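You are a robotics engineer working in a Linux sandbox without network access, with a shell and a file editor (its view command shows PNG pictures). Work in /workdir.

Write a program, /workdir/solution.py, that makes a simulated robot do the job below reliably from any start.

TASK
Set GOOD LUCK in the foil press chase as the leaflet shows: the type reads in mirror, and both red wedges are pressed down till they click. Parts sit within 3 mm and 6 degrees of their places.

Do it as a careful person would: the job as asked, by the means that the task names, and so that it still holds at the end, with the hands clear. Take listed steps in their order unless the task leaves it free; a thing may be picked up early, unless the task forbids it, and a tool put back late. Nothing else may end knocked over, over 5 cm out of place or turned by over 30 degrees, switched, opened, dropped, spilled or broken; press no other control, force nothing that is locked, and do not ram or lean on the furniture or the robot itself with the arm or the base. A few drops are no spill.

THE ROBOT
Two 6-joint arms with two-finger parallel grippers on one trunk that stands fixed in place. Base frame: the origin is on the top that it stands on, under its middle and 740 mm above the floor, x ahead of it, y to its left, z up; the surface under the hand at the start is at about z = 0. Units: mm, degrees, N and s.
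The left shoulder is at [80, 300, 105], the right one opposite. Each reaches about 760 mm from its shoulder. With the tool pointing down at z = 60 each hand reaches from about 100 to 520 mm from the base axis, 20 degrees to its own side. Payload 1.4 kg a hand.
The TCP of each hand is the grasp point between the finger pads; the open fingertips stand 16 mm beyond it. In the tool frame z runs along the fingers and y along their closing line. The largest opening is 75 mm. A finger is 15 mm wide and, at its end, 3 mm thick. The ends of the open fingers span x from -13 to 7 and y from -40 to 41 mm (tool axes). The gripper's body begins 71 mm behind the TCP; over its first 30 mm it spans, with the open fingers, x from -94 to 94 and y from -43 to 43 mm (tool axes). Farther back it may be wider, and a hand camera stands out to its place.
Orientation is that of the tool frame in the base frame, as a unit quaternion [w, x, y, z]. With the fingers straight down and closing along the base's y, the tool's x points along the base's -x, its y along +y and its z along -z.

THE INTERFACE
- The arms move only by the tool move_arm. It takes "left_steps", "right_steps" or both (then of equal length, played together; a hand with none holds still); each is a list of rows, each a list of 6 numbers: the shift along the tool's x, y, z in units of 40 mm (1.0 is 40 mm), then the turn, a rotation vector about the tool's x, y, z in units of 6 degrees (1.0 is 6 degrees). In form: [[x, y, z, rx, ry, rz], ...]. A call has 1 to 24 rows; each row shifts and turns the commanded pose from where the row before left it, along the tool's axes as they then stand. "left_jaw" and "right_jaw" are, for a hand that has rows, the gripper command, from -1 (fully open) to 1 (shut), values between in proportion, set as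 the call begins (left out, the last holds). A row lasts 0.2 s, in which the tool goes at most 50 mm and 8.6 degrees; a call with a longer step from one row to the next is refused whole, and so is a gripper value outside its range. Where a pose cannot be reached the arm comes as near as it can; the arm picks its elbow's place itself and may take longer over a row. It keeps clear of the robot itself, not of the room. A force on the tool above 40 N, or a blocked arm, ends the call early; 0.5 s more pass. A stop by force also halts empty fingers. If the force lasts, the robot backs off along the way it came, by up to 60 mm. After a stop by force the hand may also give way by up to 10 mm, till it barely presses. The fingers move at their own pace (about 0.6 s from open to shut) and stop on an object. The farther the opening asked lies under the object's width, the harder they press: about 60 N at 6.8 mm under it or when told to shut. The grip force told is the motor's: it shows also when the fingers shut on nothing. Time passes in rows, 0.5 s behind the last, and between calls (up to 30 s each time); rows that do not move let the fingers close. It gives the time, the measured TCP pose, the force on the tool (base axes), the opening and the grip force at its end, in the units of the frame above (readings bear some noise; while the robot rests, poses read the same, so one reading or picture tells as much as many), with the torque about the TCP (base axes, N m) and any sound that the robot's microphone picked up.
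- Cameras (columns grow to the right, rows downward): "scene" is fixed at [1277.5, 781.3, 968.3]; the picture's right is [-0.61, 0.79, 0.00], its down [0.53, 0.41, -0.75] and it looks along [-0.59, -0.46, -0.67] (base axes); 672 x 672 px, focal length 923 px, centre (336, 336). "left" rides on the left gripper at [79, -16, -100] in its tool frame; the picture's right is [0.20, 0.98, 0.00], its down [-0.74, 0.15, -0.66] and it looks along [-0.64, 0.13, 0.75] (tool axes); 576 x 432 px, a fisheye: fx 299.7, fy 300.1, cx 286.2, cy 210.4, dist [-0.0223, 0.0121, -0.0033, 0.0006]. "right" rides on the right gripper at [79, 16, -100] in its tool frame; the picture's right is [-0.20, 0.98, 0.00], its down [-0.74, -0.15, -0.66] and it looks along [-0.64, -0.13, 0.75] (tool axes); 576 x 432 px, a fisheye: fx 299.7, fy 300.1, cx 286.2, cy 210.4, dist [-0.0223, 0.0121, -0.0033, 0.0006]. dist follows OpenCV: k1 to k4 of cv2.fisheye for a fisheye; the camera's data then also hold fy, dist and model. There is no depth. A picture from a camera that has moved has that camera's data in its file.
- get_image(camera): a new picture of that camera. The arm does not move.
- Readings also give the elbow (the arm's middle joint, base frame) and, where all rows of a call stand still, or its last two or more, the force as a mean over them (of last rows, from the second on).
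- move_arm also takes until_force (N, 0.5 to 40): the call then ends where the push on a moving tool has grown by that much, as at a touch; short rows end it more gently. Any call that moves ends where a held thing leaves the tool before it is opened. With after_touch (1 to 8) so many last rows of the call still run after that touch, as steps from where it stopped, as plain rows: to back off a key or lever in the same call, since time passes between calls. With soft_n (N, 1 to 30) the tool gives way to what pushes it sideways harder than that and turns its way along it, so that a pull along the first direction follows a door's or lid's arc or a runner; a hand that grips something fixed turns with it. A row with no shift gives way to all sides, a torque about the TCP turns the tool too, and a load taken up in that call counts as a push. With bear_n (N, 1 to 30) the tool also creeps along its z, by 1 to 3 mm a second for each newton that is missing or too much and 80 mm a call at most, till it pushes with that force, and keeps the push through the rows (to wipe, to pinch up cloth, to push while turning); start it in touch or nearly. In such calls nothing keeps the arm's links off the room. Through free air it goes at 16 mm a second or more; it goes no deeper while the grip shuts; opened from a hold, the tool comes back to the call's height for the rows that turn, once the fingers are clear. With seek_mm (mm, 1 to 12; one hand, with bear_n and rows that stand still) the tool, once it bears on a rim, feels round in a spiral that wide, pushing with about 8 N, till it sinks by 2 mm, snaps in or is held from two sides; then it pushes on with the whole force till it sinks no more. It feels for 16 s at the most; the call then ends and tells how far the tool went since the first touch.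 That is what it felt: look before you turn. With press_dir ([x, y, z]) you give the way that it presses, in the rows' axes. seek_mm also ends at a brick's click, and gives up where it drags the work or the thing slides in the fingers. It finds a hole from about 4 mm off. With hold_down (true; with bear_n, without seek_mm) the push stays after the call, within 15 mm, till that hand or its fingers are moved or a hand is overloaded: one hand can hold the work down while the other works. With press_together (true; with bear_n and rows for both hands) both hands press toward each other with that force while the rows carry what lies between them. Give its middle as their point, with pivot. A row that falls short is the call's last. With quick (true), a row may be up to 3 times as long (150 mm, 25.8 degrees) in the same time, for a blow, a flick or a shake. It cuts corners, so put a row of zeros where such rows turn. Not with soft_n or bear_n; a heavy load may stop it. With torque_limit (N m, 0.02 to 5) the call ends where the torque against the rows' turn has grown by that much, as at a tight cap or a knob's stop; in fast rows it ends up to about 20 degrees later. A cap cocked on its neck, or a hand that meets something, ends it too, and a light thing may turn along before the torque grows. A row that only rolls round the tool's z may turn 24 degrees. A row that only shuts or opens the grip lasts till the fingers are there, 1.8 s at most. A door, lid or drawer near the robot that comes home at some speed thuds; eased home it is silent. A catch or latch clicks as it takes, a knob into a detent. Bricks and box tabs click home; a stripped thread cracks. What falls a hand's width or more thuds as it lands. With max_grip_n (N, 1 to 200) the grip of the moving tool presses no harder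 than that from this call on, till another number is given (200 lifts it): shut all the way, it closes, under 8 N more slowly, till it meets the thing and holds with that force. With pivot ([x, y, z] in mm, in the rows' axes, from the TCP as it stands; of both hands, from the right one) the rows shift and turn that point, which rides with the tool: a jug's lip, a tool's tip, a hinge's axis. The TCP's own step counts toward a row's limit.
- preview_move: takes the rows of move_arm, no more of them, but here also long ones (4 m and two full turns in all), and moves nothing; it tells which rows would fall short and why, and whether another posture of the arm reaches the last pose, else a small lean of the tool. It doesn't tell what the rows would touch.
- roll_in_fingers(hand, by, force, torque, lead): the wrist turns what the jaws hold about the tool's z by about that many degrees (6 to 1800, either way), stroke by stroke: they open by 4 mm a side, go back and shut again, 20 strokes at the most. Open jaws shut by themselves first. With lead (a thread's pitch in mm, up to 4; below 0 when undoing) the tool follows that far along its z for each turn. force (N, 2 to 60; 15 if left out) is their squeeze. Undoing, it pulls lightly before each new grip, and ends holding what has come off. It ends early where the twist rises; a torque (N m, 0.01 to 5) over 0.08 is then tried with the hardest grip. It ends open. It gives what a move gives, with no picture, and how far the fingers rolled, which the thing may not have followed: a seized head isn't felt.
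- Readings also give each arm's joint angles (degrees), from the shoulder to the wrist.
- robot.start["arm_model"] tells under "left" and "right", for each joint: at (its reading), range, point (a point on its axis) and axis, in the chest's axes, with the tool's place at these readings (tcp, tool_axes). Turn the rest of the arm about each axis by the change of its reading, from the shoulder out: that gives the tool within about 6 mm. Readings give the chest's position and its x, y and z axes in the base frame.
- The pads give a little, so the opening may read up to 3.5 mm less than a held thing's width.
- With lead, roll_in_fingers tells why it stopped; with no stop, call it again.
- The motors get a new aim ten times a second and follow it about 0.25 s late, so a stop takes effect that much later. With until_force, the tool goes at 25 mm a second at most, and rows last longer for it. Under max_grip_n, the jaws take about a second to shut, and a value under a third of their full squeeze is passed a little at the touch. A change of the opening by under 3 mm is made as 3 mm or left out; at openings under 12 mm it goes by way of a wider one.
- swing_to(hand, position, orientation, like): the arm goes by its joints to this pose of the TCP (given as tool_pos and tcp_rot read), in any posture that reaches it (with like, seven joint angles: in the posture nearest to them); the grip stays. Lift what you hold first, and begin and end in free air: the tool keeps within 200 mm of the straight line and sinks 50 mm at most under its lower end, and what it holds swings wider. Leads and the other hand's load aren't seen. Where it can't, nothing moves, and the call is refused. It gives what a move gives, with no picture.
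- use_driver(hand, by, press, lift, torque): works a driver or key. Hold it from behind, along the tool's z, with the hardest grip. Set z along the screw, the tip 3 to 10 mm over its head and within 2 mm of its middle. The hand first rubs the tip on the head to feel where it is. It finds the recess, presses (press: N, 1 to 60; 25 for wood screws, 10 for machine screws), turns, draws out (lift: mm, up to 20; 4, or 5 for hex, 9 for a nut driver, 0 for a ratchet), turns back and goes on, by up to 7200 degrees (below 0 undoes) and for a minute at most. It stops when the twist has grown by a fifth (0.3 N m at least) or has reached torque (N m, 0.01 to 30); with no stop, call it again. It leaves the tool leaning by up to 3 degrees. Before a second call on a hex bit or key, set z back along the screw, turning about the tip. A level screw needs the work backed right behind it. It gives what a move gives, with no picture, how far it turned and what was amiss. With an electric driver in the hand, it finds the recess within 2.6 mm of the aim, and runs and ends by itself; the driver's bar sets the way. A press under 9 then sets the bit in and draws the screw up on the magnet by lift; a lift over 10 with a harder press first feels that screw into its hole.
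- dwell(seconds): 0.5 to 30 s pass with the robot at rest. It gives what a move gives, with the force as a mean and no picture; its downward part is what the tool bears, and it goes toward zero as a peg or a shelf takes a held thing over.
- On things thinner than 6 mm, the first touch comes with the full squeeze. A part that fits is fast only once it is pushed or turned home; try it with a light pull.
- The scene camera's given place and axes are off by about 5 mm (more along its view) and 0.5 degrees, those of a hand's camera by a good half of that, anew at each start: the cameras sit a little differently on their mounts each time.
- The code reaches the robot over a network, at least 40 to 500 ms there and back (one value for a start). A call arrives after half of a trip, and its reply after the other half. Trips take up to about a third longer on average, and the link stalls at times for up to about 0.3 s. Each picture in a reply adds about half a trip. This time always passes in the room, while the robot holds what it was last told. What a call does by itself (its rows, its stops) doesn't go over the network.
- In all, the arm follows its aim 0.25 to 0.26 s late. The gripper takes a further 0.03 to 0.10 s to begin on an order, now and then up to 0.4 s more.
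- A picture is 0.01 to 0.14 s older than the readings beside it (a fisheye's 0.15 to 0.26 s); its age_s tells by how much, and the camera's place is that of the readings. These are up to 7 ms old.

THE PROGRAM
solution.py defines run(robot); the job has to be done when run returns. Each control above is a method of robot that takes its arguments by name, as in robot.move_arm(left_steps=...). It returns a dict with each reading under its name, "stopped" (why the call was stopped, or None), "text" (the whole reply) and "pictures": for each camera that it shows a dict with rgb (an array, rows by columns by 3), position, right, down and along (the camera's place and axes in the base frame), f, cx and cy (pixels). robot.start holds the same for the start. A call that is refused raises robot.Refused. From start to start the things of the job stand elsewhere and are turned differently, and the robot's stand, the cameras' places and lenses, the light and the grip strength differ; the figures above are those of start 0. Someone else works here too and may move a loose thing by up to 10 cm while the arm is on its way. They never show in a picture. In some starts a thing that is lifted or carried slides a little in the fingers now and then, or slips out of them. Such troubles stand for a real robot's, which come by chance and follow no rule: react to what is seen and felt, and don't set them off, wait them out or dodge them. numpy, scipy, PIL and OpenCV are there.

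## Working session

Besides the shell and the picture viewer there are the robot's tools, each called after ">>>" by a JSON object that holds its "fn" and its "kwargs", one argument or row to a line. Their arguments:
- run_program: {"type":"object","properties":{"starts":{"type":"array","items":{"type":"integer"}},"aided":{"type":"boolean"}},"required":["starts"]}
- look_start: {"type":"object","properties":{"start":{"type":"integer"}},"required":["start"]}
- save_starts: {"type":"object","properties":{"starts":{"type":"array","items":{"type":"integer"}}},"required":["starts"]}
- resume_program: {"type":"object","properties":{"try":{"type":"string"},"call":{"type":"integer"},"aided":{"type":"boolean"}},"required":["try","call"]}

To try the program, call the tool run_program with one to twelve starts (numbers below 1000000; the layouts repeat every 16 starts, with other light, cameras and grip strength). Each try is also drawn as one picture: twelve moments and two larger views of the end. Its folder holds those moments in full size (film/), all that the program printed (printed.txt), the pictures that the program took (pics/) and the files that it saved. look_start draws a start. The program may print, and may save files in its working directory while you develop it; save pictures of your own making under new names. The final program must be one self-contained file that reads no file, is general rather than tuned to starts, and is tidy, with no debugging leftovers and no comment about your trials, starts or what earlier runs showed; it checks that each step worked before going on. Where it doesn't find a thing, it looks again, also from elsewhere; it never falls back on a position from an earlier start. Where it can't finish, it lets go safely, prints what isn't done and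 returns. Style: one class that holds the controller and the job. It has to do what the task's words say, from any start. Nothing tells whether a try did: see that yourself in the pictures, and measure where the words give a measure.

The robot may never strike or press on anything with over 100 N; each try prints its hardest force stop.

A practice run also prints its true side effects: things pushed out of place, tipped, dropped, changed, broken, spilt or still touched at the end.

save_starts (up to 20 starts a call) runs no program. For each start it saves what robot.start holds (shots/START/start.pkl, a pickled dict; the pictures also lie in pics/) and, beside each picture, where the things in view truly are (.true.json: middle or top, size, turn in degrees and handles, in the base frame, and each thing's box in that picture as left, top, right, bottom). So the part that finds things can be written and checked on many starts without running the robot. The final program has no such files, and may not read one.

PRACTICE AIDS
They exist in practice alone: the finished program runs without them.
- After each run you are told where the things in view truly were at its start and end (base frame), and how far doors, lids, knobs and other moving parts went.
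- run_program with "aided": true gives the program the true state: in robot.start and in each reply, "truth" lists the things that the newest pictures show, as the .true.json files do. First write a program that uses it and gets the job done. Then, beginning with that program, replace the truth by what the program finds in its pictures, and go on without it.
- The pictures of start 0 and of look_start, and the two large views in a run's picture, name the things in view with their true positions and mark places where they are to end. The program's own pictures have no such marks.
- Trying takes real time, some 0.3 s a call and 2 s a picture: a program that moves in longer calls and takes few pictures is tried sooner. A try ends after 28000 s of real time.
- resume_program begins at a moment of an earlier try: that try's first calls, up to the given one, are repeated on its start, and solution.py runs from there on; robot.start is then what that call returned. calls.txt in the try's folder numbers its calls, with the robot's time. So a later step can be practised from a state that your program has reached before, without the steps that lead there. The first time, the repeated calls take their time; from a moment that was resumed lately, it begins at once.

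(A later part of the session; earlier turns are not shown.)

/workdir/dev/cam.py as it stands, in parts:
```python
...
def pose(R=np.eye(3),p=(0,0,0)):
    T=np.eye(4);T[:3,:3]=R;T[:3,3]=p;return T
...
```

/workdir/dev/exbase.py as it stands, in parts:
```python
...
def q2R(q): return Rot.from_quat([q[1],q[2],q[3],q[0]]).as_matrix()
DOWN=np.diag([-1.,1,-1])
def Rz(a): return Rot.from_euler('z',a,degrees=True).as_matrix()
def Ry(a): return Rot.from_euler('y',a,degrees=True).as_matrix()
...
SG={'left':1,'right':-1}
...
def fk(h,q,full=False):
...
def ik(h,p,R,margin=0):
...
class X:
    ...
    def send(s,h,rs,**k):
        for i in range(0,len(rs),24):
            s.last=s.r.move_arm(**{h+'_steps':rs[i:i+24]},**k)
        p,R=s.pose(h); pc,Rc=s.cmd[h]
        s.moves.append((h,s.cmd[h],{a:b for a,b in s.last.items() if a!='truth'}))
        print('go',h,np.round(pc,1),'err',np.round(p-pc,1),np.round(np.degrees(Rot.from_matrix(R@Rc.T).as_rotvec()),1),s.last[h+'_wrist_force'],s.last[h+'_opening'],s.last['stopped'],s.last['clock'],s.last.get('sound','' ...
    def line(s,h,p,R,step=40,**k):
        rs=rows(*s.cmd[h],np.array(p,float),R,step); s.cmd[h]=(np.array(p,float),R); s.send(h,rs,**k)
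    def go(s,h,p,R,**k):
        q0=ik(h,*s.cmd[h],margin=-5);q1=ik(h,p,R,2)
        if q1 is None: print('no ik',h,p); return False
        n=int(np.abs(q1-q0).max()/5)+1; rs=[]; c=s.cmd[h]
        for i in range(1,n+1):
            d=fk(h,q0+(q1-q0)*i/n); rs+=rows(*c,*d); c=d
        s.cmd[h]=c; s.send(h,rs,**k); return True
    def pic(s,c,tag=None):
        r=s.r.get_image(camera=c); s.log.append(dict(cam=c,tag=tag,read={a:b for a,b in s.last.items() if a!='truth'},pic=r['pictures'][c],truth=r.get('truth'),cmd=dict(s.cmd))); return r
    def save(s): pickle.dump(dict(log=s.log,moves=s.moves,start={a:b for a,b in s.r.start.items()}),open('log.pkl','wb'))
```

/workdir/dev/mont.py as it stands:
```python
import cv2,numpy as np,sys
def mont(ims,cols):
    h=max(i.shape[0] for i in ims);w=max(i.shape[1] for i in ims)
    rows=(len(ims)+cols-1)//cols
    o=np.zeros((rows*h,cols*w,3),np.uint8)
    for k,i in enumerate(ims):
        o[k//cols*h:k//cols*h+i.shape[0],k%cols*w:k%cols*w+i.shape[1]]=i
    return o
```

View /workdir/dev/m0.png

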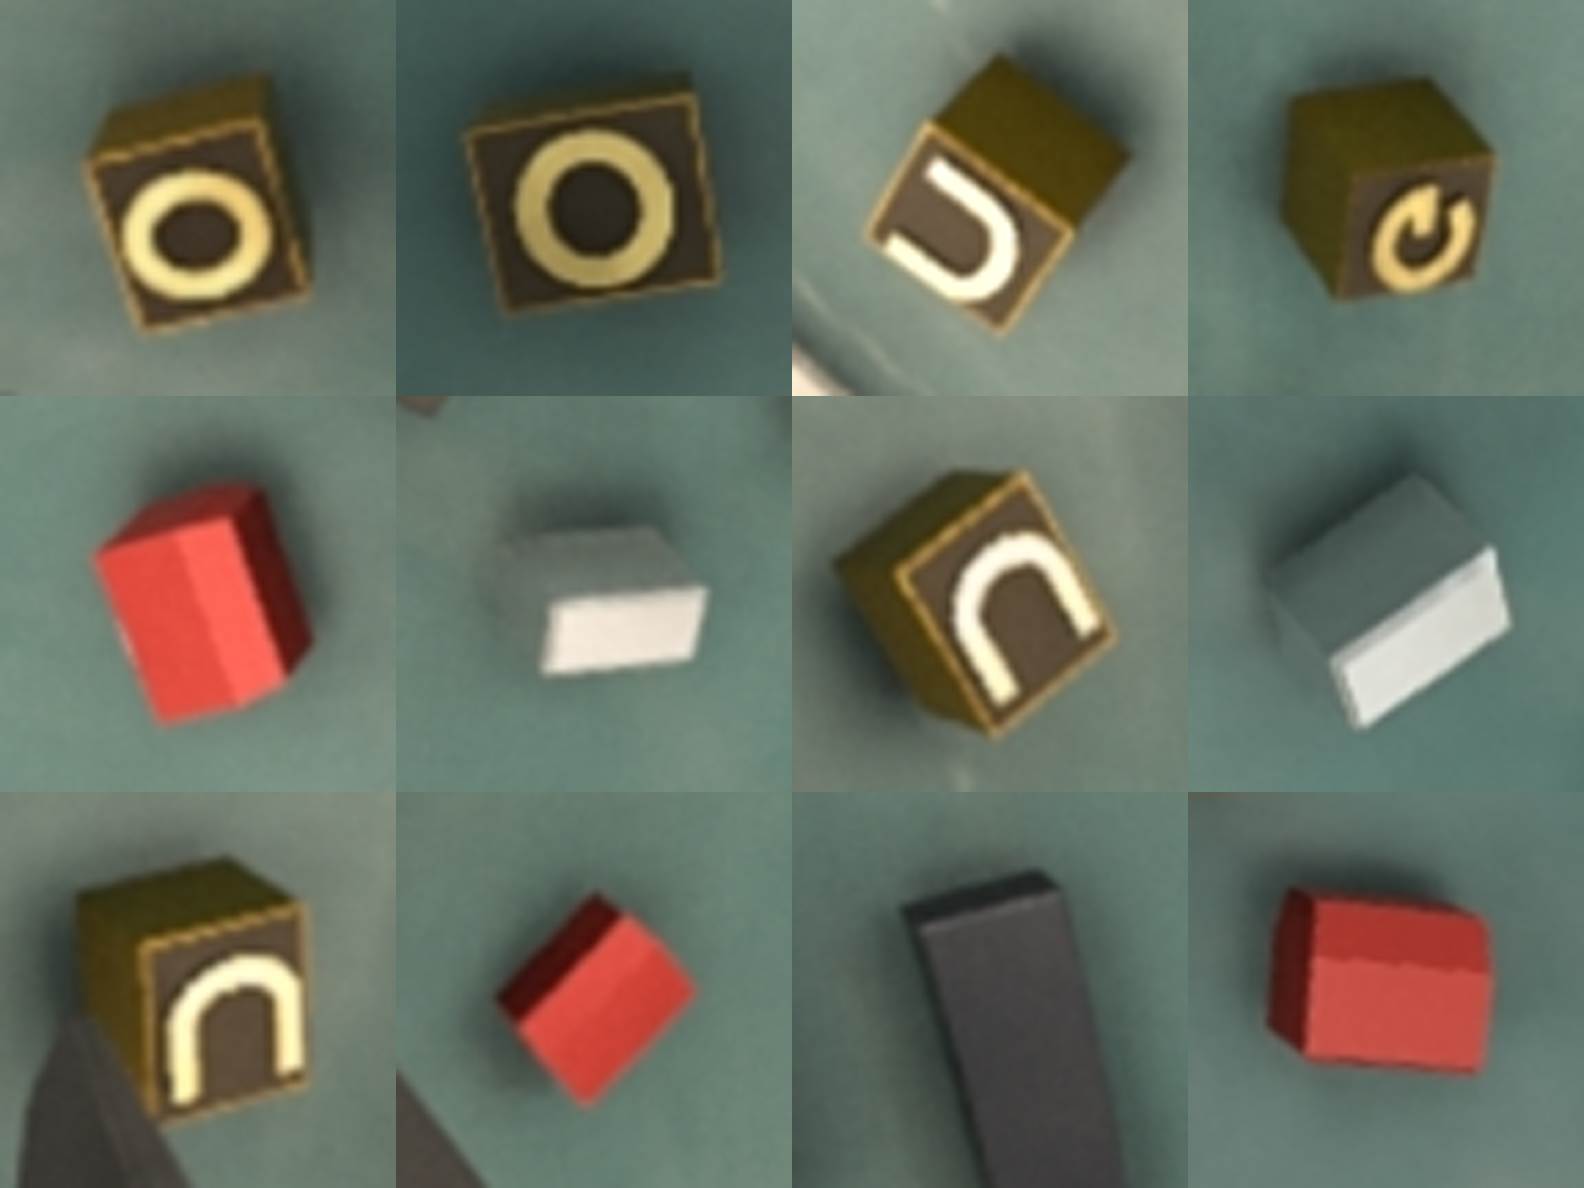

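```bash
cd /workdir; cat > dev/fit0.py <<'E'
import sys;sys.path.insert(0,'dev')
from mont import *;from cam import *;from exbase import *
from scipy.optimize import least_squares
np.set_printoptions(precision=2,suppress=True,linewidth=170)
D0=dict(ox=83,oy=54.3,px=58.5,py=35.2,nx=65,ny=9.3,H=16,F=6,t0=-74.5,t1=-64.5,ty=22.2,tw=6,lx=35.5,l0=-50.5,l1=-38.5,lz=.3,tz=.3)
LUM=np.array([1,1,1.])/3; RG=np.array([1,-1,0.]); 
def loop(pts,z,w,skip=()):
    return [((*pts[i],z),(*pts[(i+1)%len(pts)],z),w) for i in range(len(pts)) if i not in skip]
def chase(d):
    g=type('o',(),d)
    rect=lambda x0,x1,y0,y1:[(x0,y0),(x1,y0),(x1,y1),(x0,y1)]
    pk=[(-g.px,-g.py),(g.px,-g.py),(g.px,-g.ny),(g.nx,-g.ny),(g.nx,g.ny),(g.px,g.ny),(g.px,g.py),(-g.px,g.py),(-g.px,g.ny),(-g.nx,g.ny),(-g.nx,-g.ny),(-g.px,-g.ny)]
    E=loop(rect(-g.ox,g.ox,-g.oy,g.oy),g.H,'o')+loop(pk,g.H,'p')+loop(pk,g.F,'f')+loop(rect(-g.lx,g.lx,g.l0,g.l1),g.H+g.lz,'l')+loop(rect(-g.ox,g.ox,-g.oy,g.oy),0,'b')
    for s in (1,-1): E+=loop([(g.t0,s*g.ty-g.tw),(g.t1,s*g.ty),(g.t0,s*g.ty+g.tw)],g.H+g.tz,'t')
    B=[]
    for s in (1,-1):
        B.append(((0,s*(g.oy+g.py)/2,g.H/2),(g.ox,(g.oy-g.py)/2,g.H/2)))
        B.append(((s*(g.ox+g.nx)/2,0,g.H/2),((g.ox-g.nx)/2,g.oy,g.H/2)))
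        for t in (1,-1): B.append(((s*(g.ox+g.px)/2,t*(g.oy+g.ny)/2,g.H/2),((g.ox-g.px)/2,(g.oy-g.ny)/2,g.H/2)))
    return E,B
def samples(E,ns=None):
    P=[];D=[];K=[];N=[]
    for i,(a,b,k) in enumerate(E):
        a=np.array(a,float);b=np.array(b,float);l=np.linalg.norm(b-a);n=ns[i] if ns else max(1,int((l-2)/3));N.append(n)
        t=(1.5+(np.arange(n)+.5)/n*(l-3))/l
        P.append(a+t[:,None]*(b-a));D.append(np.tile((b-a)/l,(n,1)));K+=[k]*n
    return np.vstack(P),np.vstack(D),np.array(K),N
def hidden(o,P,B):
    h=np.zeros(len(P),bool);d=P-o;d[np.abs(d)<1e-9]=1e-9
    for c,s in B:
        c=np.array(c);s=np.array(s)-.05
        a=(c-s-o)/d;b=(c+s-o)/d
        t0=np.minimum(a,b).max(1);t1=np.maximum(a,b).min(1);h|=(t0<t1)&(t0<1)
    return h
def measure(c,T,P,D,W,reach,mask):
    uv=c.pix(app(T,P));t=c.pix(app(T,P+.3*D))-uv;t/=np.linalg.norm(t,axis=1)[:,None];n=np.c_[t[:,1],-t[:,0]]
    s=np.arange(-reach-1,reach+1.01,.5)
    g=uv[:,None,None]+n[:,None,None]*s[None,:,None,None]+t[:,None,None]*np.array([-2,-1,0,1,2.])[None,None,:,None]
    g=g.reshape(len(P),-1,2).astype(np.float32)
    pr=cv2.remap(c.rgb.astype(np.float32),g[...,0],g[...,1],cv2.INTER_CUBIC).reshape(len(P),len(s),5,3).mean(2)
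    ok=cv2.remap(mask,g[...,0],g[...,1],cv2.INTER_NEAREST).min(1)>0
    gr=((pr[:,2:]-pr[:,:-2])*W[:,None]).sum(2);s=s[1:-1]
    sc=gr[:,1:-1]*np.exp(-(s[1:-1]/reach)**2)*((gr[:,1:-1]>=gr[:,2:])&(gr[:,1:-1]>=gr[:,:-2]))
    i=sc.argmax(1)+1;r=np.arange(len(P));a,b,e=gr[r,i-1],gr[r,i],gr[r,i+1]
    off=s[i]+.5*np.clip((a-e)/(2*(a-2*b+e)-1e-9),-1,1)
    ok&=(sc.max(1)>3)
    return ok,uv+n*off[:,None],n,b
def fitchase(c,T,mask,d=D0,reaches=(8,5,3,2,2)):
    E,B=chase(d);P,D,K,ns=samples(E)
    for reach in reaches:
        o=inv(T)[:3,3]; out=np.cross(D,[0,0,1]); facing=((o-P)*out).sum(1)>0
        W=np.zeros((len(P),3))
        W[K=='o']=RG; W[(K=='o')&facing]=LUM; W[K=='p']=-LUM;W[K=='f']=LUM;W[K=='l']=LUM;W[K=='t']=RG;W[K=='b']=RG
        sep=np.linalg.norm(c.pix(app(T,P))-c.pix(app(T,P+[0,0,10])),axis=1)
        use=~hidden(o,P,B)&~((K=='b')&~facing)&(K!='b')
        idx=np.where(use)[0]
        ok,uv,n,st=measure(c,T,P[idx],D[idx],W[idx],reach,mask)
        idx,uv,n=idx[ok],uv[ok],n[ok]
        if len(idx)<20: return None
        f=lambda v:((c.pix(app(T@ex(v),P[idx]))-uv)*n).sum(1)
        r=least_squares(f,np.zeros(6),loss='cauchy',f_scale=reach/6);T=T@ex(r.x)
    return T,idx,uv,n,r.fun,ns,K[idx],facing[idx]
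def template(d=D0,res=1.,pad=8):
    g=type('o',(),d);X,Y=np.meshgrid(np.arange(-g.ox-pad,g.ox+pad,res),np.arange(g.oy+pad,-g.oy-pad,-res))
    t=np.zeros(X.shape+(2,),np.float32);t[...]=(0,-.25)
    t[(abs(X)<g.ox)&(abs(Y)<g.oy)]=(0,0)
    t[(abs(X)<g.px)&(abs(Y)<g.py)]=(-.15,0)
    t[(abs(X)<g.lx)&(Y>g.l0)&(Y<g.l1)]=(.5,0)
    t[(X>g.t0)&(abs(abs(Y)-g.ty)<g.tw*(g.t1-X)/(g.t1-g.t0))]=(0,.8)
    return t
def feat(im):
    l=np.log(im.astype(np.float32)+10);return np.dstack([l.mean(2),l[...,0]-l[...,1]])
def grad(f,s=1.5):
    f=cv2.GaussianBlur(f,(0,0),s);g=np.dstack([cv2.Sobel(f,-1,1,0),cv2.Sobel(f,-1,0,1)])*np.float32([1,2,1,2])
    return g/np.sqrt((g*g).sum(2,keepdims=True)+.15**2)
def coarse(c,T,mask,R=35,angs=range(-8,9,2)):
    t=grad(template());best=(-1,)
    for a in angs:
        Ta=T@ex([0,0,0,0,0,a])
        im=c.rect(Ta,-91-R,91+R,-62.3-R,62.3+R,16,1.);rgb=c.rgb;c.rgb=mask;m=c.rect(Ta,-91-R,91+R,-62.3-R,62.3+R,16,1.);c.rgb=rgb
        g=grad(feat(im))*(cv2.erode(m,np.ones((7,7)))>128)[...,None]
        s=cv2.matchTemplate(g.astype(np.float32),t,cv2.TM_CCORR);_,v,_,(x,y)=cv2.minMaxLoc(s)
        if v>best[0]: best=(v,Ta@ex([x-R,R-y,0,0,0,0]))
    return best
def openmask(ims):
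    m=np.median(np.array([i.max(2) for i in ims]),0);sd=np.percentile(np.array([i.max(2) for i in ims]),80,axis=0)
    k=(sd>105).astype(np.uint8)*255
    k=cv2.morphologyEx(k,cv2.MORPH_OPEN,np.ones((9,9)));k[330:]=0;return cv2.erode(k,np.ones((7,7)))
if __name__=='__main__':
    L=pickle.load(open('runs/004_start12/log.pkl','rb'))['log']
    M={h:openmask([l['pic']['rgb'] for l in L if l['cam']==h and l['tag']=='chase']) for h in SG}
    Tc=pose(Rz(-89.5),[297,-8,0]);d=dict(D0);res={}
    for i,l in enumerate(L):
        if l['tag']=='chase':
            c=Cam(l['pic']);v,T=coarse(c,inv(c.T)@Tc,M[l['cam']]);r=fitchase(c,T,M[l['cam']])
            if r: res[i]=(c,r)
    keys=[k for k in d if k not in('px','H')]
    for it in range(3):
        def f(v):
            dd=dict(d);dd.update(zip(keys,v[:len(keys)]));E,_=chase(dd);o=[]
            P=samples(E,next(iter(res.values()))[1][5])[0]
            for j,(c,r) in enumerate(res.values()):
                o.append(((c.pix(app(r[0]@ex(v[len(keys)+6*j:][:6]),P[r[1]]))-r[2])*r[3]).sum(1))
            return np.concatenate(o)
        s=least_squares(f,np.r_[[d[k] for k in keys],np.zeros(6*len(res))],loss='cauchy',f_scale=.3,max_nfev=12)
        d.update(zip(keys,s.x));print({k:round(float(v),2) for k,v in d.items()},np.median(abs(s.fun)))
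        for j,(i,(c,r)) in enumerate(list(res.items())): res[i]=(c,fitchase(c,r[0]@ex(s.x[len(keys)+6*j:][:6]),M[L[i]['cam']],d,(3,2,2)))
    for i,(c,r) in res.items(): print(i,len(r[1]),np.median(abs(r[4])).round(2),lg(inv(Tc)@c.T@r[0]))
    A=np.concatenate([r[4] for c,r in res.values()]);K=np.concatenate([r[6] for c,r in res.values()]);Fa=np.concatenate([r[7] for c,r in res.values()])
    for k in set(K):
        for fa in (0,1): print(k,fa,np.percentile(A[(K==k)&(Fa==fa)],[16,50,84]) if ((K==k)&(Fa==fa)).any() else None)
    pickle.dump({i:r[0] for i,(c,r) in res.items()},open('dev/poses004.pkl','wb'))
E
time python3 dev/fit0.py
```

```text
{'ox': 82.81, 'oy': 54.25, 'px': 58.5, 'py': 35.16, 'nx': 64.91, 'ny': 9.2, 'H': 16.0, 'F': 6.09, 't0': -74.23, 't1': -63.19, 'ty': 22.13, 'tw': 6.21, 'lx': 35.19, 'l0': -50.18, 'l1': -38.93, 'lz': 0.22, 'tz': 0.19} 0.1049000630014239
{'ox': 82.81, 'oy': 54.24, 'px': 58.5, 'py': 35.16, 'nx': 64.91, 'ny': 9.2, 'H': 16.0, 'F': 6.09, 't0': -74.23, 't1': -62.99, 'ty': 22.13, 'tw': 6.17, 'lx': 35.18, 'l0': -50.18, 'l1': -38.93, 'lz': 0.22, 'tz': 0.2} 0.1029060589812444
{'ox': 82.81, 'oy': 54.25, 'px': 58.5, 'py': 35.16, 'nx': 64.91, 'ny': 9.2, 'H': 16.0, 'F': 6.09, 't0': -74.23, 't1': -62.97, 'ty': 22.13, 'tw': 6.16, 'lx': 35.18, 'l0': -50.18, 'l1': -38.93, 'lz': 0.22, 'tz': 0.21} 0.1022962235465982
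1 265 0.09 [ 10.87 -22.12   7.53  -0.1   -3.46  -3.77]
2 246 0.08 [  2.65 -20.01   6.47   0.03  -4.32  -3.47]
3 265 0.1 [  7.86 -22.64   5.4   -0.96  -3.24  -3.89]
4 375 0.08 [  9.08 -16.17   6.17   0.56  -4.03  -3.92]
5 212 0.1 [  4.27 -15.45   2.98  -0.25  -3.72  -3.73]
6 238 0.11 [  6.19 -16.43   1.68  -0.61  -3.97  -4.16]
7 313 0.12 [ 10.33 -15.01   4.27   1.11  -5.39  -3.94]
8 237 0.1 [  8.57 -13.34   1.92   0.06  -3.48  -4.23]
9 318 0.1 [ 14.53 -16.35   1.37  -0.51  -3.75  -4.47]
10 360 0.09 [ 14.91 -15.66   4.31   0.52  -5.32  -3.83]
11 332 0.1 [ 14.08 -23.08  -1.35  -1.57  -3.85  -3.7 ]
12 350 0.11 [ 15.86 -14.91  -0.65  -0.16  -4.38  -4.13]
13 402 0.12 [ 15.14 -27.59  -2.92  -2.76  -3.52  -3.81]
14 348 0.13 [ 12.73 -26.86  -2.95  -2.61  -3.67  -3.16]
15 364 0.09 [ 18.33 -21.16   5.02  -0.1   -4.42  -4.24]
16 423 0.1 [ 15.3  -29.87  -4.87  -2.82  -3.23  -3.42]
17 353 0.13 [ 11.27 -22.11  -2.14  -1.64  -3.51  -3.41]
18 279 0.09 [ 15.23 -18.21  -2.52  -1.12  -3.53  -3.96]
19 257 0.1 [  9.49 -11.57   0.35   0.19  -4.1   -3.98]
20 329 0.11 [  7.55 -12.2    4.96   0.78  -3.47  -4.13]
22 329 0.12 [-16.41 -19.07   1.53  -0.71   0.74   2.05]
23 267 0.1 [-15.47 -17.43   4.46  -1.36   1.58   1.4 ]
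24 335 0.11 [-13.79 -17.42   3.43  -0.31   1.37   1.98]
25 329 0.1 [-12.91 -19.23   3.3   -1.1    1.36   1.95]
26 378 0.13 [ -9.86 -21.25   1.14  -1.61   0.68   2.3 ]
27 197 0.1 [ -7.32 -17.34   1.63  -0.61   1.06   1.92]
28 277 0.09 [ -6.8  -17.45   1.24  -0.58   1.25   2.28]
29 376 0.11 [ -6.87 -17.09  -0.34  -0.79   0.2    2.07]
30 283 0.08 [ -6.23 -14.41   0.04  -0.89   1.46   2.06]
31 335 0.1 [ -4.51 -17.15   0.39  -1.56   1.06   1.87]
32 272 0.08 [ -6.64 -10.59  -0.49  -0.88   0.97   2.08]
33 324 0.13 [ -3.55 -11.03   0.47  -0.89   0.81   1.81]
34 341 0.13 [-8.47 -9.65 -0.88 -0.77  0.45  2.19]
35 404 0.11 [-8.09 -9.93 -0.18 -1.33  1.22  1.77]
36 336 0.07 [-12.74  -9.91  -1.18  -1.47   1.36   2.04]
37 334 0.07 [-7.26 -9.95  0.92 -2.27  0.31  1.75]
38 349 0.12 [ -6.61 -11.44   0.11  -0.76   1.42   1.47]
39 317 0.13 [ -5.8  -10.33  -0.41  -1.24   0.39   1.95]
40 393 0.1 [ -7.16 -15.87   0.52  -1.27   0.8    1.75]
41 368 0.09 [ -7.83 -15.55   1.65  -0.77   1.6    1.69]
t 0 [-0.1  -0.    0.12]
t 1 [-0.09  0.01  0.14]
l 0 [-0.11  0.    0.1 ]
l 1 [-0.08  0.    0.09]
f 0 [-0.38 -0.01  0.14]
f 1 None
p 0 [-0.13 -0.01  0.12]
p 1 [-0.06  0.03  0.14]
o 0 [-0.26  0.02  0.31]
o 1 [-0.23 -0.08  0.04]
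real	0m29.928s
user	0m33.895s
sys	0m0.559s
```

```bash
cd /workdir; cat > dev/kfit.py <<'E'
from fit0 import *
D=pickle.load(open('runs/004_start12/log.pkl','rb'));L=D['log'];PO=pickle.load(open('dev/poses004.pkl','rb'))
I=sorted(PO);IDX=[0,1,3,4,5,6]
MT={}
for h in SG:
    Ms=[lg(inv(pose(q2R(l['read'][h+'_tcp_rot']),l['read'][h+'_tool_pos']))@Cam(l['pic']).T) for l in L if l['cam']==h]
    MT[h]=ex(np.mean(Ms,0));print(h,np.mean(Ms,0),np.std(Ms,0))
Q={}
for i in I:
    h=L[i]['cam'];T=Cam(L[i]['pic']).T@inv(MT[h]);Q[i]=ik(h,T[:3,3],T[:3,:3],-10)
def grav(h,q):
    p,R,(S,E,F,W)=fk(h,q,True);s=SG[h];R1=Rz(-s*q[0]);y=R1[:,1];R4=R1@Ry(q[1]+q[2]+q[3]-180)
    ms=[((S+E)/2,1.3),((E+F)/2,1.0),((F+W)/2,.5),(W+R@[10,0,70],.9)]
    def tq(o,a,m): return sum(np.cross(c-o,[0,0,-9.81*k])@a for c,k in m)/1000
    return np.array([0,tq(S,y,ms),tq(E,y,ms[1:]),tq(F,y,ms[2:]),tq(W,s*R4[:,0],ms[3:]),tq(W,-s*R[:,2],ms[3:])])
G={i:grav(L[i]['cam'],Q[i]) for i in I}
def true(h,q,m): p,R=fk(h,q);return pose(R,p)@MT[h]@ex(m)
def run(flex):
    def f(v,full=False):
        Tc=pose(Rz(v[2]),[v[0],v[1],0]);o=[]
        for i in I:
            h=L[i]['cam'];w=v[3:21] if h=='left' else v[21:]
            q=Q[i]+w[:6]+flex*w[12:18]*G[i]
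            e=lg(inv(Tc)@true(h,q,w[6:12])@PO[i]);o.append(e)
        if full: return np.array(o)
        return np.r_[(np.array(o)*[1,1,1,3,3,3]).ravel(),np.concatenate([np.r_[w[:6]/2,w[6:9]/2,w[9:12]/.3,w[12:]/2] for w in (v[3:21],v[21:])])]
    r=least_squares(f,np.r_[297,-8,-89.5,np.zeros(36)]);print(r.x[:3]);print(r.x[3:].reshape(2,18));print(f(r.x,True).std(0));return r.x
run(0);v=run(1)
Tc=pose(Rz(v[2]),[v[0],v[1],0]);prev=None
for i in I:
    h=L[i]['cam'];w=v[3:21] if h=='left' else v[21:]
    T=Tc@inv(PO[i])@inv(MT[h]@ex(w[6:12]));q=ik(h,T[:3,3],T[:3,:3],-20)
    print(i,q-Q[i],G[i][1:],np.sign(Q[i]-prev).astype(int) if prev is not None else '');prev=Q[i]
E
python3 dev/kfit.py
```

```text
left [ 78.76 -16.54 -99.96 -34.28 -27.98  74.74] [0.42 0.28 0.19 0.06 0.07 0.06]
right [ 79.33  16.49 -99.04 -29.46 -36.21  96.85] [0.37 0.47 0.18 0.06 0.07 0.06]
[280.36   4.01 -88.44]
[[-0.96 -0.14  1.4   1.9   2.83  3.96  0.73 -0.17 -3.84  0.19  0.08 -0.09  0.    0.    0.   -0.    0.    0.  ]
 [ 1.43 -0.19  1.02 -0.87  1.67  2.23  1.25  6.18  1.71  0.13  0.05  0.06  0.    0.    0.    0.    0.    0.  ]]
[0.8  0.92 0.71 0.24 0.22 0.23]
[279.58   4.39 -88.57]
[[-0.86 -0.83  1.09  2.41  2.86  3.91  0.57 -2.06 -1.7   0.23  0.07 -0.08 -0.    0.05  0.01  0.99  0.87  0.09]
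 [ 1.55 -0.74 -0.38 -0.41  1.63  2.46  1.05  4.52  3.91  0.19  0.01  0.04  0.    0.04  0.22  0.89  1.   -0.28]]
[0.69 0.73 0.67 0.2  0.17 0.22]
1 [-1.05 -0.49  1.03  2.64  2.62  3.61] [ 6.15  4.75  0.05  0.   -0.  ] 
2 [-0.72 -0.4   0.76  2.41  3.06  4.02] [ 8.11  4.48 -0.16  0.1   0.01] [-1  1 -1  1 -1 -1]
3 [-0.77 -0.33  0.84  2.82  2.93  4.25] [ 7.05  4.68 -0.   -0.1   0.  ] [ 1 -1  1 -1  1 -1]
4 [-0.71 -0.52  0.9   2.73  3.02  3.85] [ 7.06  4.78  0.1   0.1  -0.01] [-1 -1  1 -1 -1 -1]
5 [-0.55 -0.82  1.46  2.07  3.03  4.06] [ 9.2   4.65 -0.04  0.02  0.  ] [-1  1 -1  1  1 -1]
6 [-0.75 -0.63  1.33  2.27  3.08  4.42] [ 9.61  4.59 -0.11 -0.01  0.01] [ 1  1 -1  1  1 -1]
7 [-0.92 -0.16  0.53  2.85  3.31  4.08] [ 8.45  4.56 -0.07  0.19 -0.02] [-1 -1  1 -1 -1 -1]
8 [-0.91 -0.83  1.79  2.07  2.87  3.77] [ 9.34  4.87  0.18 -0.02  0.  ] [ 1  1 -1 -1  1  1]
9 [-0.91 -0.65  1.84  2.03  2.91  4.1 ] [ 9.38  4.8   0.11 -0.08  0.01] [ 1  1 -1  1  1 -1]
10 [-0.78 -0.16  0.72  2.79  3.32  3.78] [ 8.17  4.69  0.06  0.14 -0.02] [-1 -1  1 -1 -1  1]
11 [-1.03 -0.53  1.32  1.85  2.74  3.91] [ 9.02  4.43 -0.25 -0.07  0.  ] [ 1  1 -1  1  1 -1]
12 [-0.85 -0.42  1.29  2.61  2.67  3.94] [ 9.52  4.75  0.05 -0.03  0.  ] [-1  1 -1 -1 -1 -1]
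13 [-0.71 -0.2   1.36  1.98  3.02  4.58] [ 8.93  4.46 -0.23 -0.2  -0.  ] [ 1 -1  1  1  1 -1]
14 [-0.72 -0.42  1.26  1.92  3.07  4.04] [ 9.04  4.38 -0.3  -0.18 -0.  ] [-1  1  1 -1 -1  1]
15 [-0.54 -0.1   0.75  3.04  2.94  3.91] [ 6.83  5.04  0.38 -0.05  0.02] [-1 -1  1 -1 -1 -1]
16 [-0.86 -0.06  1.1   2.24  2.73  4.13] [ 8.6   4.42 -0.25 -0.23 -0.01] [ 1  1 -1  1  1  1]
17 [-0.82 -0.25  1.01  2.24  2.58  3.83] [ 9.52  4.49 -0.21 -0.18  0.01] [-1  1 -1 -1 -1  1]
18 [-0.87 -0.51  1.45  2.36  2.82  3.78] [10.01  4.7   0.05 -0.15  0.02] [ 1  1 -1  1 -1  1]
19 [-0.65 -0.73  1.55  2.14  3.1   3.79] [ 9.73  4.85  0.15  0.05 -0.01] [-1 -1  1 -1 -1  1]
20 [-0.65 -0.64  1.33  2.42  3.01  3.66] [ 7.93  5.    0.37  0.03 -0.01] [-1 -1  1 -1  1  1]
22 [ 1.27 -0.28  0.29  0.1   1.49  2.22] [ 6.57  4.88  0.2   0.09 -0.01] [-1 -1  1  1 -1  1]
23 [ 1.75 -0.49  0.49 -0.49  1.94  2.45] [ 8.07  4.5  -0.16  0.2   0.01] [-1  1 -1  1 -1  1]
24 [ 1.25 -0.39  0.59 -0.18  1.56  2.28] [ 8.51  4.66  0.04  0.26 -0.01] [ 1  1  1 -1 -1 -1]
25 [ 1.45 -0.54  0.79 -0.57  1.85  2.54] [ 8.84  4.59 -0.09  0.19 -0.  ] [ 1  1 -1  1  1 -1]
26 [ 1.36 -0.58  0.89 -0.65  1.77  2.75] [ 8.64  4.56 -0.1   0.02  0.01] [ 1 -1  1 -1  1 -1]
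27 [ 1.66 -0.51  0.84 -0.44  1.73  2.45] [ 8.92  4.84  0.14  0.11 -0.01] [-1  1 -1 -1 -1 -1]
28 [ 1.45 -0.37  0.69 -0.38  1.82  2.58] [ 8.58  4.84  0.14  0.1  -0.01] [ 1 -1  1 -1 -1 -1]
29 [ 1.4  -0.41  0.74 -0.35  1.28  2.39] [ 8.15  4.82  0.14 -0.05  0.01] [ 1 -1  1 -1  1  1]
30 [ 1.75 -0.51  0.84 -0.42  2.07  2.67] [ 9.3   4.78  0.1   0.1  -0.01] [-1  1 -1  1 -1 -1]
31 [ 1.42 -0.52  0.59 -0.77  1.68  2.52] [ 9.31  4.49 -0.21  0.06 -0.01] [ 1  1  1  1  1 -1]
32 [ 1.44 -0.18  0.56 -0.23  1.53  2.4 ] [ 8.77  4.8   0.11 -0.02  0.  ] [ 1 -1  1 -1  1 -1]
33 [ 1.73 -0.18  0.55 -0.34  1.5   2.4 ] [ 8.58  4.8   0.11 -0.05  0.01] [-1 -1  1 -1  1  1]
34 [ 1.58 -0.37  0.56 -0.16  1.51  2.46] [ 6.05  5.02  0.34 -0.09  0.02] [ 1 -1  1 -1  1 -1]
35 [ 1.93 -0.72  1.08 -0.56  1.97  2.56] [ 7.21  4.81  0.11 -0.01  0.  ] [-1  1 -1  1 -1 -1]
36 [ 1.65 -0.17  0.34 -0.05  1.92  2.64] [ 6.57  4.75  0.08 -0.01  0.01] [ 1 -1  1 -1 -1 -1]
37 [ 1.64 -0.31  0.78 -0.83  1.66  2.7 ] [ 8.35  4.49 -0.17 -0.19 -0.01] [ 1  1 -1  1  1 -1]
38 [ 1.64 -0.15  0.39  0.01  1.63  2.02] [ 7.69  4.71  0.08  0.03 -0.  ] [-1 -1  1 -1 -1  1]
39 [ 1.62 -0.44  0.85 -0.46  1.53  2.45] [ 8.17  4.77  0.09 -0.13  0.01] [ 1  1 -1  1  1  1]
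40 [ 1.72 -0.58  1.07 -0.61  1.75  2.44] [ 9.76  4.68 -0.02  0.03  0.  ] [-1  1 -1  1 -1  1]
41 [ 1.66 -0.51  0.98 -0.56  1.85  2.46] [ 9.95  4.62 -0.05  0.18 -0.02] [-1  1 -1  1 -1 -1]
```

```bash
cd /workdir
cp dev/exbase.py solution.py; cat >> solution.py <<'E'
def run(robot):
    x=X(robot)
    x.go('right',[300,-230,100],Rz(60)@Ry(-35)@DOWN,right_jaw=1)
    x.go('right',[290,-110,95],Rz(90)@Ry(-50)@DOWN)
    for yaw,jaw,p in ((0,-1,[260,60,90]),(-90,-1,[290,40,90]),(-90,.33,[290,40,90]),(-45,.33,[270,50,90]),(45,.33,[270,60,90]),(0,1,[270,20,60]),(-90,1,[290,0,60]),(-90,.33,[290,0,60])):
        x.go('left',p,Rz(yaw)@DOWN,left_jaw=jaw); x.send('left',[[0]*6]*3); x.pic('right','side'); x.pic('scene','side')
    x.go('right',[300,-230,100],Rz(60)@Ry(-35)@DOWN)
    x.go('right',[370,-300,110],DOWN)
    R=Rz(-90)@DOWN
    x.go('left',[290,0,50],R)
    p=np.array([290,0,50.])
    for d in ([.5,0,0],[-.5,0,0],[0,.5,0],[0,-.5,0],[0,0,.5],[0,0,-.5]):
        for k in range(7):
            p=p+d; x.line('left',p,R)
            if k in (0,3,6): x.pic('left','steps')
    x.line('left',[285,-30,40],R,left_jaw=1)
    x.line('left',[285,-30,0],R,step=3,until_force=5); x.pic('left','touch'); print(x.last['text'])
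    x.send('left',[[0]*6]*3);x.pic('left','touch')
    x.send('left',[[0,0,-.25,0,0,0]]*3)
    x.save()
E
```

```text
(no output)
```

>>> {"fn": "run_program", "kwargs": {
  "starts": [12]
}}

```text
start 12: the program ran to its end; ended at 84 s after 103 calls; force stops 0; side effects: none; picture: runs/005_start12/film.png
truly, at the start (base frame, mm): line spacing bar middle [194.0, 108.0, 5.0], turned -89.0 degrees; end spacer middle [258.0, -254.0, 10.0], turned 103.0 degrees; letter g type block middle [123.0, 125.0, 12.0], turned 86.0 degrees; letter o type block middle [380.0, 276.0, 12.0], turned -63.0 degrees; letter o type block middle [336.0, -297.0, 12.0], turned 175.0 degrees; letter d type block middle [226.0, -138.0, 12.0], turned 38.0 degrees; end spacer middle [305.0, 143.0, 10.0], turned 33.0 degrees; letter l type block middle [226.0, -210.0, 12.0], turned -44.0 degrees; letter u type block middle [392.0, -2.0, 12.0], turned -164.0 degrees; letter c type block middle [139.0, 198.0, 12.0], turned -12.0 degrees; letter k type block middle [223.0, 328.0, 12.0], turned -169.0 degrees; locking wedge middle [378.0, -102.0, 7.0], turned 116.0 degrees; locking wedge middle [352.0, -193.0, 7.0], turned 171.0 degrees; letter t type block middle [310.0, -220.0, 12.0], turned -94.0 degrees; letter e type block middle [250.0, 160.0, 12.0], turned -90.0 degrees; leaflet middle [554.0, 3.0, 133.0], turned -83.0 degrees
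truly, at the end (base frame, mm): line spacing bar middle [194.0, 108.0, 5.0], turned -89.0 degrees; end spacer middle [258.0, -254.0, 10.0], turned 103.0 degrees; letter g type block middle [123.0, 125.0, 12.0], turned 86.0 degrees; letter o type block middle [380.0, 276.0, 12.0], turned -63.0 degrees; letter o type block middle [336.0, -297.0, 12.0], turned 175.0 degrees; letter d type block middle [226.0, -138.0, 12.0], turned 38.0 degrees; end spacer middle [305.0, 143.0, 10.0], turned 33.0 degrees; letter l type block middle [226.0, -210.0, 12.0], turned -44.0 degrees; letter u type block middle [392.0, -2.0, 12.0], turned -164.0 degrees; letter c type block middle [139.0, 198.0, 12.0], turned -12.0 degrees; letter k type block middle [223.0, 328.0, 12.0], turned -169.0 degrees; locking wedge middle [378.0, -102.0, 7.0], turned 116.0 degrees; locking wedge middle [352.0, -193.0, 7.0], turned 171.0 degrees; letter t type block middle [310.0, -220.0, 12.0], turned -94.0 degrees; letter e type block middle [250.0, 160.0, 12.0], turned -90.0 degrees; leaflet middle [554.0, 3.0, 133.0], turned -83.0 degrees
 -1.3] 25.1 None 69.7 
go left [290.    0.   52.5] err [-11.2  15.8   1.2] [-0.1 -0.1 30.7] [0.2, 1.0, 0.1] 25.1 None 70.6 
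go left [290.   0.  53.] err [-11.2  15.8   0.7] [-0.1 -0.1 30.7] [-0.9, 0.3, 0.1] 25.1 None 71.4 
go left [290.    0.   53.5] err [-10.9  15.9   0.3] [-0.1 -0.1 30.7] [-0.1, 0.9, -0.3] 25.1 None 72.2 
go left [290.   0.  53.] err [-11.   15.2   1.3] [-0.1 -0.1 30.7] [-0.6, 1.4, 0.3] 25.1 None 73.1 
go left [290.    0.   52.5] err [-10.8  15.3   1.8] [-0.1 -0.1 30.7] [-0.7, 1.5, -0.1] 25.1 None 74.0 
go left [290.   0.  52.] err [-10.5  15.5   2.2] [-0.1 -0.1 30.7] [-0.7, 0.5, -0.5] 25.1 None 74.8 
go left [290.    0.   51.5] err [-10.5  15.1   2.4] [-0.2 -0.2 30.7] [0.1, -0.5, 1.2] 25.1 None 75.5 
go left [290.   0.  51.] err [-10.6  15.2   2.9] [-0.2 -0.2 30.7] [0.8, 0.7, 0.6] 25.1 None 76.5 
go left [290.    0.   50.5] err [-10.6  15.    2.4] [-0.2 -0.2 30.7] [-0.1, -0.2, 0.7] 25.1 None 77.2 
go left [290.   0.  50.] err [-10.6  15.    2.9] [-0.2 -0.2 30.7] [-0.1, 0.1, 1.0] 25.1 None 78.0 
go left [285. -30.  40.] err [ 4.5 16.8  0.8] [-0.4 -0.2 30.7] [-0.2, 1.5, 0.5] 0.0 None 79.4 
go left [285. -30.   0.] err [ 3.8 16.3 33.2] [-0.4 -0.2 30.5] [0.6, -1.4, -0.5] 0.0 stopped in row 5 (left hand): the force on the tool changed by as much as was asked; the commanded pose now lies on the row's line, as far along as the tool got 81.0 
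clock: 81.0
left_tool_pos: [288.8, -13.7, 33.2]
left_tcp_rot: [0.004, 0.496, 0.868, -0.001]
left_wrist_force: [0.6, -1.4, -0.5]
left_wrist_torque: [-0.04, -0.04, -0.05]
left_opening: 0.0
left_gripper_force: 40.3
left_joint angles: [54.5, 37.6, 0.0, 75.4, 66.6, 90.1, -5.0]
left_elbow: [165.0, 153.1, 313.9]
right_tool_pos: [370.3, -299.2, 110.3]
right_tcp_rot: [0.004, -0.003, 1.0, 0.001]
right_wrist_force: [0.9, -0.3, 0.0]
right_wrist_torque: [0.04, -0.02, -0.04]
right_opening: 0.0
right_gripper_force: 38.7
right_joint angles: [0.1, 17.7, 0.0, 87.3, 74.6, 89.9, -0.3]
right_elbow: [160.0, -300.1, 356.2]
left joints allow a turn about the tool's z of: [110.0, -120.0]
chest position: [-0.0, 0.2, 104.9]
chest axes: [[1.0, 0.0, 0.0], [0.0, 1.0, 0.0], [0.0, 0.0, 1.0]]
stopped in row 5 (left hand): the force on the tool changed by as much as was asked; the commanded pose now lies on the row's line, as far along as the tool got
go left [285. -30.   0.] err [ 4.3 16.9 34. ] [-0.2 -0.3 30.5] [-0.1, 0.7, 0.0] 0.0 None 82.3 
go left [285. -30.   0.] err [ 3.9 17.4 59.6] [ 0.4  0.1 30.7] [-0.8, 1.4, -1.4] 0.0 None 83.6
```

```bash
cd /workdir; head -62 runs/005_start12/printed.txt | cut -c1-260;  python3 -c "
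import sys;sys.path.insert(0,'dev')
from mont import *
import pickle
L=pickle.load(open('runs/005_start12/log.pkl','rb'))['log']
ims=[cv2.rotate(l['pic']['rgb'][:,:,::-1],cv2.ROTATE_180) for l in L if l['tag']=='side' and l['cam']=='right']
cv2.imwrite('dev/m0.png',mont(ims,3))
"
```

```text
go right [ 300. -230.  100.] err [ 0.  -0.9  0.1] [-0.2  0.2 -0.4] [3.6, -0.8, 2.2] 0.0 None 3.0 
go right [ 290. -110.   95.] err [ 0.1 -0.8 -0.6] [-0.1 -0.2 -0.5] [-3.0, -0.3, -1.3] 0.0 None 5.3 
go left [260.  60.  90.] err [-0.6 -1.6 -0.8] [0.1 0.7 0. ] [1.1, -1.0, 0.8] 75.0 None 7.7 
go left [260.  60.  90.] err [-0.7 -1.4 -0.8] [ 0.1  0.8 -0.1] [1.1, -1.7, 0.3] 75.0 None 8.8 
go left [290.  40.  90.] err [1.4 1.2 0.6] [-0.2  0.   0.3] [0.1, -0.5, 0.3] 75.0 None 13.1 
go left [290.  40.  90.] err [0.5 0.9 0.8] [ 0.  -0.2  0.2] [-0.9, 0.2, -0.1] 75.0 None 14.3 
go left [290.  40.  90.] err [0.5 0.7 0.6] [ 0.  -0.2  0.3] [-0.1, -1.1, 0.5] 25.1 None 15.7 
go left [290.  40.  90.] err [0.4 0.7 0.6] [ 0.  -0.2  0.3] [-0.1, -0.2, 0.1] 25.1 None 16.9 
go left [270.  50.  90.] err [-1.1  0.4 -1. ] [ 0.2  0.2 -0. ] [-2.9, 3.5, -1.6] 25.1 None 19.6 
go left [270.  50.  90.] err [-0.9  0.3 -0.9] [ 0.2  0.2 -0.2] [-0.2, -0.3, 0.2] 25.1 None 20.7 
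go left [270.  60.  90.] err [-0.5 -0.7 -0.9] [ 0.4  0.3 -0.1] [0.8, 0.0, -0.2] 25.1 None 25.0 
go left [270.  60.  90.] err [ 0.  -0.3 -0.9] [ 0.4  0.3 -0.1] [0.2, -0.6, 0.9] 25.1 None 26.1 
go left [270.  20.  60.] err [ 0.6  2.3 -0.1] [0.2 0.2 0.2] [-2.1, 2.0, 0.2] 0.0 None 28.6 
go left [270.  20.  60.] err [ 0.8  2.2 -0. ] [0.2 0.2 0.2] [-1.0, 1.0, -0.8] 0.0 None 29.7 
go left [290.  -0.  60.] err [-12.   16.7   1.6] [-0.2 -0.2 30.9] [-0.8, 0.8, -0.4] 0.0 None 33.0 
go left [290.  -0.  60.] err [-12.   16.7   1.6] [-0.2 -0.2 30.9] [-0.5, 1.6, -0.7] 0.0 None 34.1 
go left [290.   0.  60.] err [-11.8  16.7   1.6] [-0.2 -0.2 30.7] [-0.6, 1.4, -0.5] 25.1 None 35.4 
go left [290.   0.  60.] err [-11.8  16.7   1.6] [-0.2 -0.2 30.7] [-0.8, 0.9, 0.3] 25.1 None 36.5 
go right [ 300. -230.  100.] err [-0.3  0.4 -0.2] [0.2 0.1 0.4] [-0.5, 0.5, -1.3] 0.0 None 39.0 
go right [ 370. -300.  110.] err [-0.7  0.7  0.3] [ 0.1 -0.2  0.3] [-4.8, 0.7, -2.1] 0.0 None 42.3 
go left [290.  -0.  50.] err [-11.   16.    2.6] [-0.2 -0.2 30.8] [-4.1, 5.0, -1.0] 25.1 None 43.3 
go left [290.5   0.   50. ] err [-12.   15.8   1.9] [-0.1 -0.1 30.7] [-1.3, 1.4, -0.5] 25.1 None 44.1 
go left [291.   0.  50.] err [-12.2  16.1   2. ] [-0.1 -0.1 30.7] [0.3, 0.8, 0.2] 25.1 None 45.0 
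go left [291.5   0.   50. ] err [-12.5  16.2   2. ] [-0.1 -0.1 30.7] [-0.8, 0.1, -0.6] 25.1 None 45.8 
go left [292.   0.  50.] err [-12.4  16.7   1.8] [-0.1 -0.1 30.7] [-0.6, 1.5, -0.3] 25.1 None 46.5 
go left [292.5   0.   50. ] err [-12.5  17.    1.8] [-0.1 -0.1 30.6] [-1.7, 1.0, -0.4] 25.1 None 47.4 
go left [293.   0.  50.] err [-13.1  17.    1.8] [-0.1 -0.1 30.6] [-0.7, 0.4, -0.3] 25.1 None 48.2 
go left [293.5   0.   50. ] err [-13.6  17.    1.8] [-0.1 -0.1 30.6] [-0.5, 1.5, -0.7] 25.1 None 49.0 
go left [293.   0.  50.] err [-13.   16.9   1.8] [-0.1 -0.1 30.6] [-1.2, 1.5, -0.1] 25.1 None 49.9 
go left [292.5   0.   50. ] err [-13.3  16.4   1.9] [-0.1 -0.1 30.5] [-1.3, 2.7, 0.1] 25.1 None 50.8 
go left [292.   0.  50.] err [-12.2  16.7   1.9] [-0.1 -0.1 30.7] [-0.6, 1.4, 0.3] 25.1 None 51.6 
go left [291.5   0.   50. ] err [-12.3  16.2   1.8] [-0.1 -0.1 30.5] [-0.4, 0.9, 0.0] 25.1 None 52.4 
go left [291.   0.  50.] err [-11.8  16.2   1.8] [-0.1 -0.1 30.5] [-1.2, 1.3, -0.3] 25.1 None 53.2 
go left [290.5   0.   50. ] err [-11.7  15.5   1.9] [-0.1 -0.1 30.5] [-0.5, 1.8, -1.2] 25.1 None 54.0 
go left [290.   0.  50.] err [-11.1  15.6   1.9] [-0.1 -0.1 30.5] [-0.4, 1.3, 0.0] 25.1 None 54.8 
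go left [290.    0.5  50. ] err [-11.1  15.    1.9] [-0.1 -0.1 30.5] [0.1, -0.6, 0.8] 25.1 None 55.7 
go left [290.   1.  50.] err [-11.1  14.6   1.9] [-0.1 -0.1 30.5] [-0.1, 0.1, 0.1] 25.1 None 56.6 
go left [290.    1.5  50. ] err [-11.5  15.2   1.3] [ 0.1 -0.1 30.6] [0.6, -0.4, 1.2] 25.1 None 57.4 
go left [290.   2.  50.] err [-11.5  14.7   1.3] [ 0.1 -0.1 30.6] [0.9, 0.0, 0.3] 25.1 None 58.1 
go left [290.    2.5  50. ] err [-12.6  15.4   0. ] [ 0.5  0.  30.6] [1.4, -1.6, 0.7] 25.1 None 59.0 
go left [290.   3.  50.] err [-13.1  15.8  -1.4] [ 0.4  0.1 30.6] [1.1, -0.9, -0.2] 25.1 None 59.8 
go left [290.    3.5  50. ] err [-13.1  15.3  -1.4] [ 0.5  0.2 30.6] [0.8, 0.1, -0.6] 25.1 None 60.6 
go left [290.   3.  50.] err [-13.1  15.8  -1.4] [ 0.5  0.2 30.6] [0.3, -1.0, -0.1] 25.1 None 61.5 
go left [290.    2.5  50. ] err [-13.   16.3  -1.3] [ 0.5  0.2 30.6] [-0.6, 0.3, -0.4] 25.1 None 62.4 
go left [290.   2.  50.] err [-13.   16.7  -1.2] [ 0.4  0.1 30.6] [-0.3, 0.7, -0.7] 25.1 None 63.2 
go left [290.    1.5  50. ] err [-12.4  16.5  -0.5] [ 0.3  0.  30.7] [0.2, 1.3, -0.3] 25.1 None 63.9 
go left [290.   1.  50.] err [-12.5  16.5  -0.4] [ 0.2 -0.1 30.7] [0.1, 1.7, -0.6] 25.1 None 64.8 
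go left [290.    0.5  50. ] err [-11.3  15.7   0.6] [ 0.1 -0.1 30.7] [-2.6, 4.2, -1.0] 25.1 None 65.6 
go left [290.   0.  50.] err [-11.4  16.    0.8] [-0.1 -0.1 30.5] [-1.3, 1.6, -0.6] 25.1 None 66.4 
go left [290.    0.   50.5] err [-11.4  16.    0.3] [-0.1 -0.1 30.5] [-0.7, 1.9, -0.2] 25.1 None 67.3 
go left [290.   0.  51.] err [-10.6  15.6   1.1] [-0.2 -0.2 30.7] [0.0, 0.6, -0.8] 25.1 None 68.2 
go left [290.    0.   51.5] err [-10.6  15.7   1.2] [-0.1 -0.1 30.7] [-1.2, 1.6, -0.9] 25.1 None 69.0 
go left [290.   0.  52.] err [-10.9  15.4   1.5] [-0.2 -0.2 30.7] [-0.8, 1.6, -1.3] 25.1 None 69.7 
go left [290.    0.   52.5] err [-11.2  15.8   1.2] [-0.1 -0.1 30.7] [0.2, 1.0, 0.1] 25.1 None 70.6 
go left [290.   0.  53.] err [-11.2  15.8   0.7] [-0.1 -0.1 30.7] [-0.9, 0.3, 0.1] 25.1 None 71.4 
go left [290.    0.   53.5] err [-10.9  15.9   0.3] [-0.1 -0.1 30.7] [-0.1, 0.9, -0.3] 25.1 None 72.2 
go left [290.   0.  53.] err [-11.   15.2   1.3] [-0.1 -0.1 30.7] [-0.6, 1.4, 0.3] 25.1 None 73.1 
go left [290.    0.   52.5] err [-10.8  15.3   1.8] [-0.1 -0.1 30.7] [-0.7, 1.5, -0.1] 25.1 None 74.0 
go left [290.   0.  52.] err [-10.5  15.5   2.2] [-0.1 -0.1 30.7] [-0.7, 0.5, -0.5] 25.1 None 74.8 
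go left [290.    0.   51.5] err [-10.5  15.1   2.4] [-0.2 -0.2 30.7] [0.1, -0.5, 1.2] 25.1 None 75.5 
go left [290.   0.  51.] err [-10.6  15.2   2.9] [-0.2 -0.2 30.7] [0.8, 0.7, 0.6] 25.1 None 76.5 
go left [290.    0.   50.5] err [-10.6  15.    2.4] [-0.2 -0.2 30.7] [-0.1, -0.2, 0.7] 25.1 None 77.2 
```

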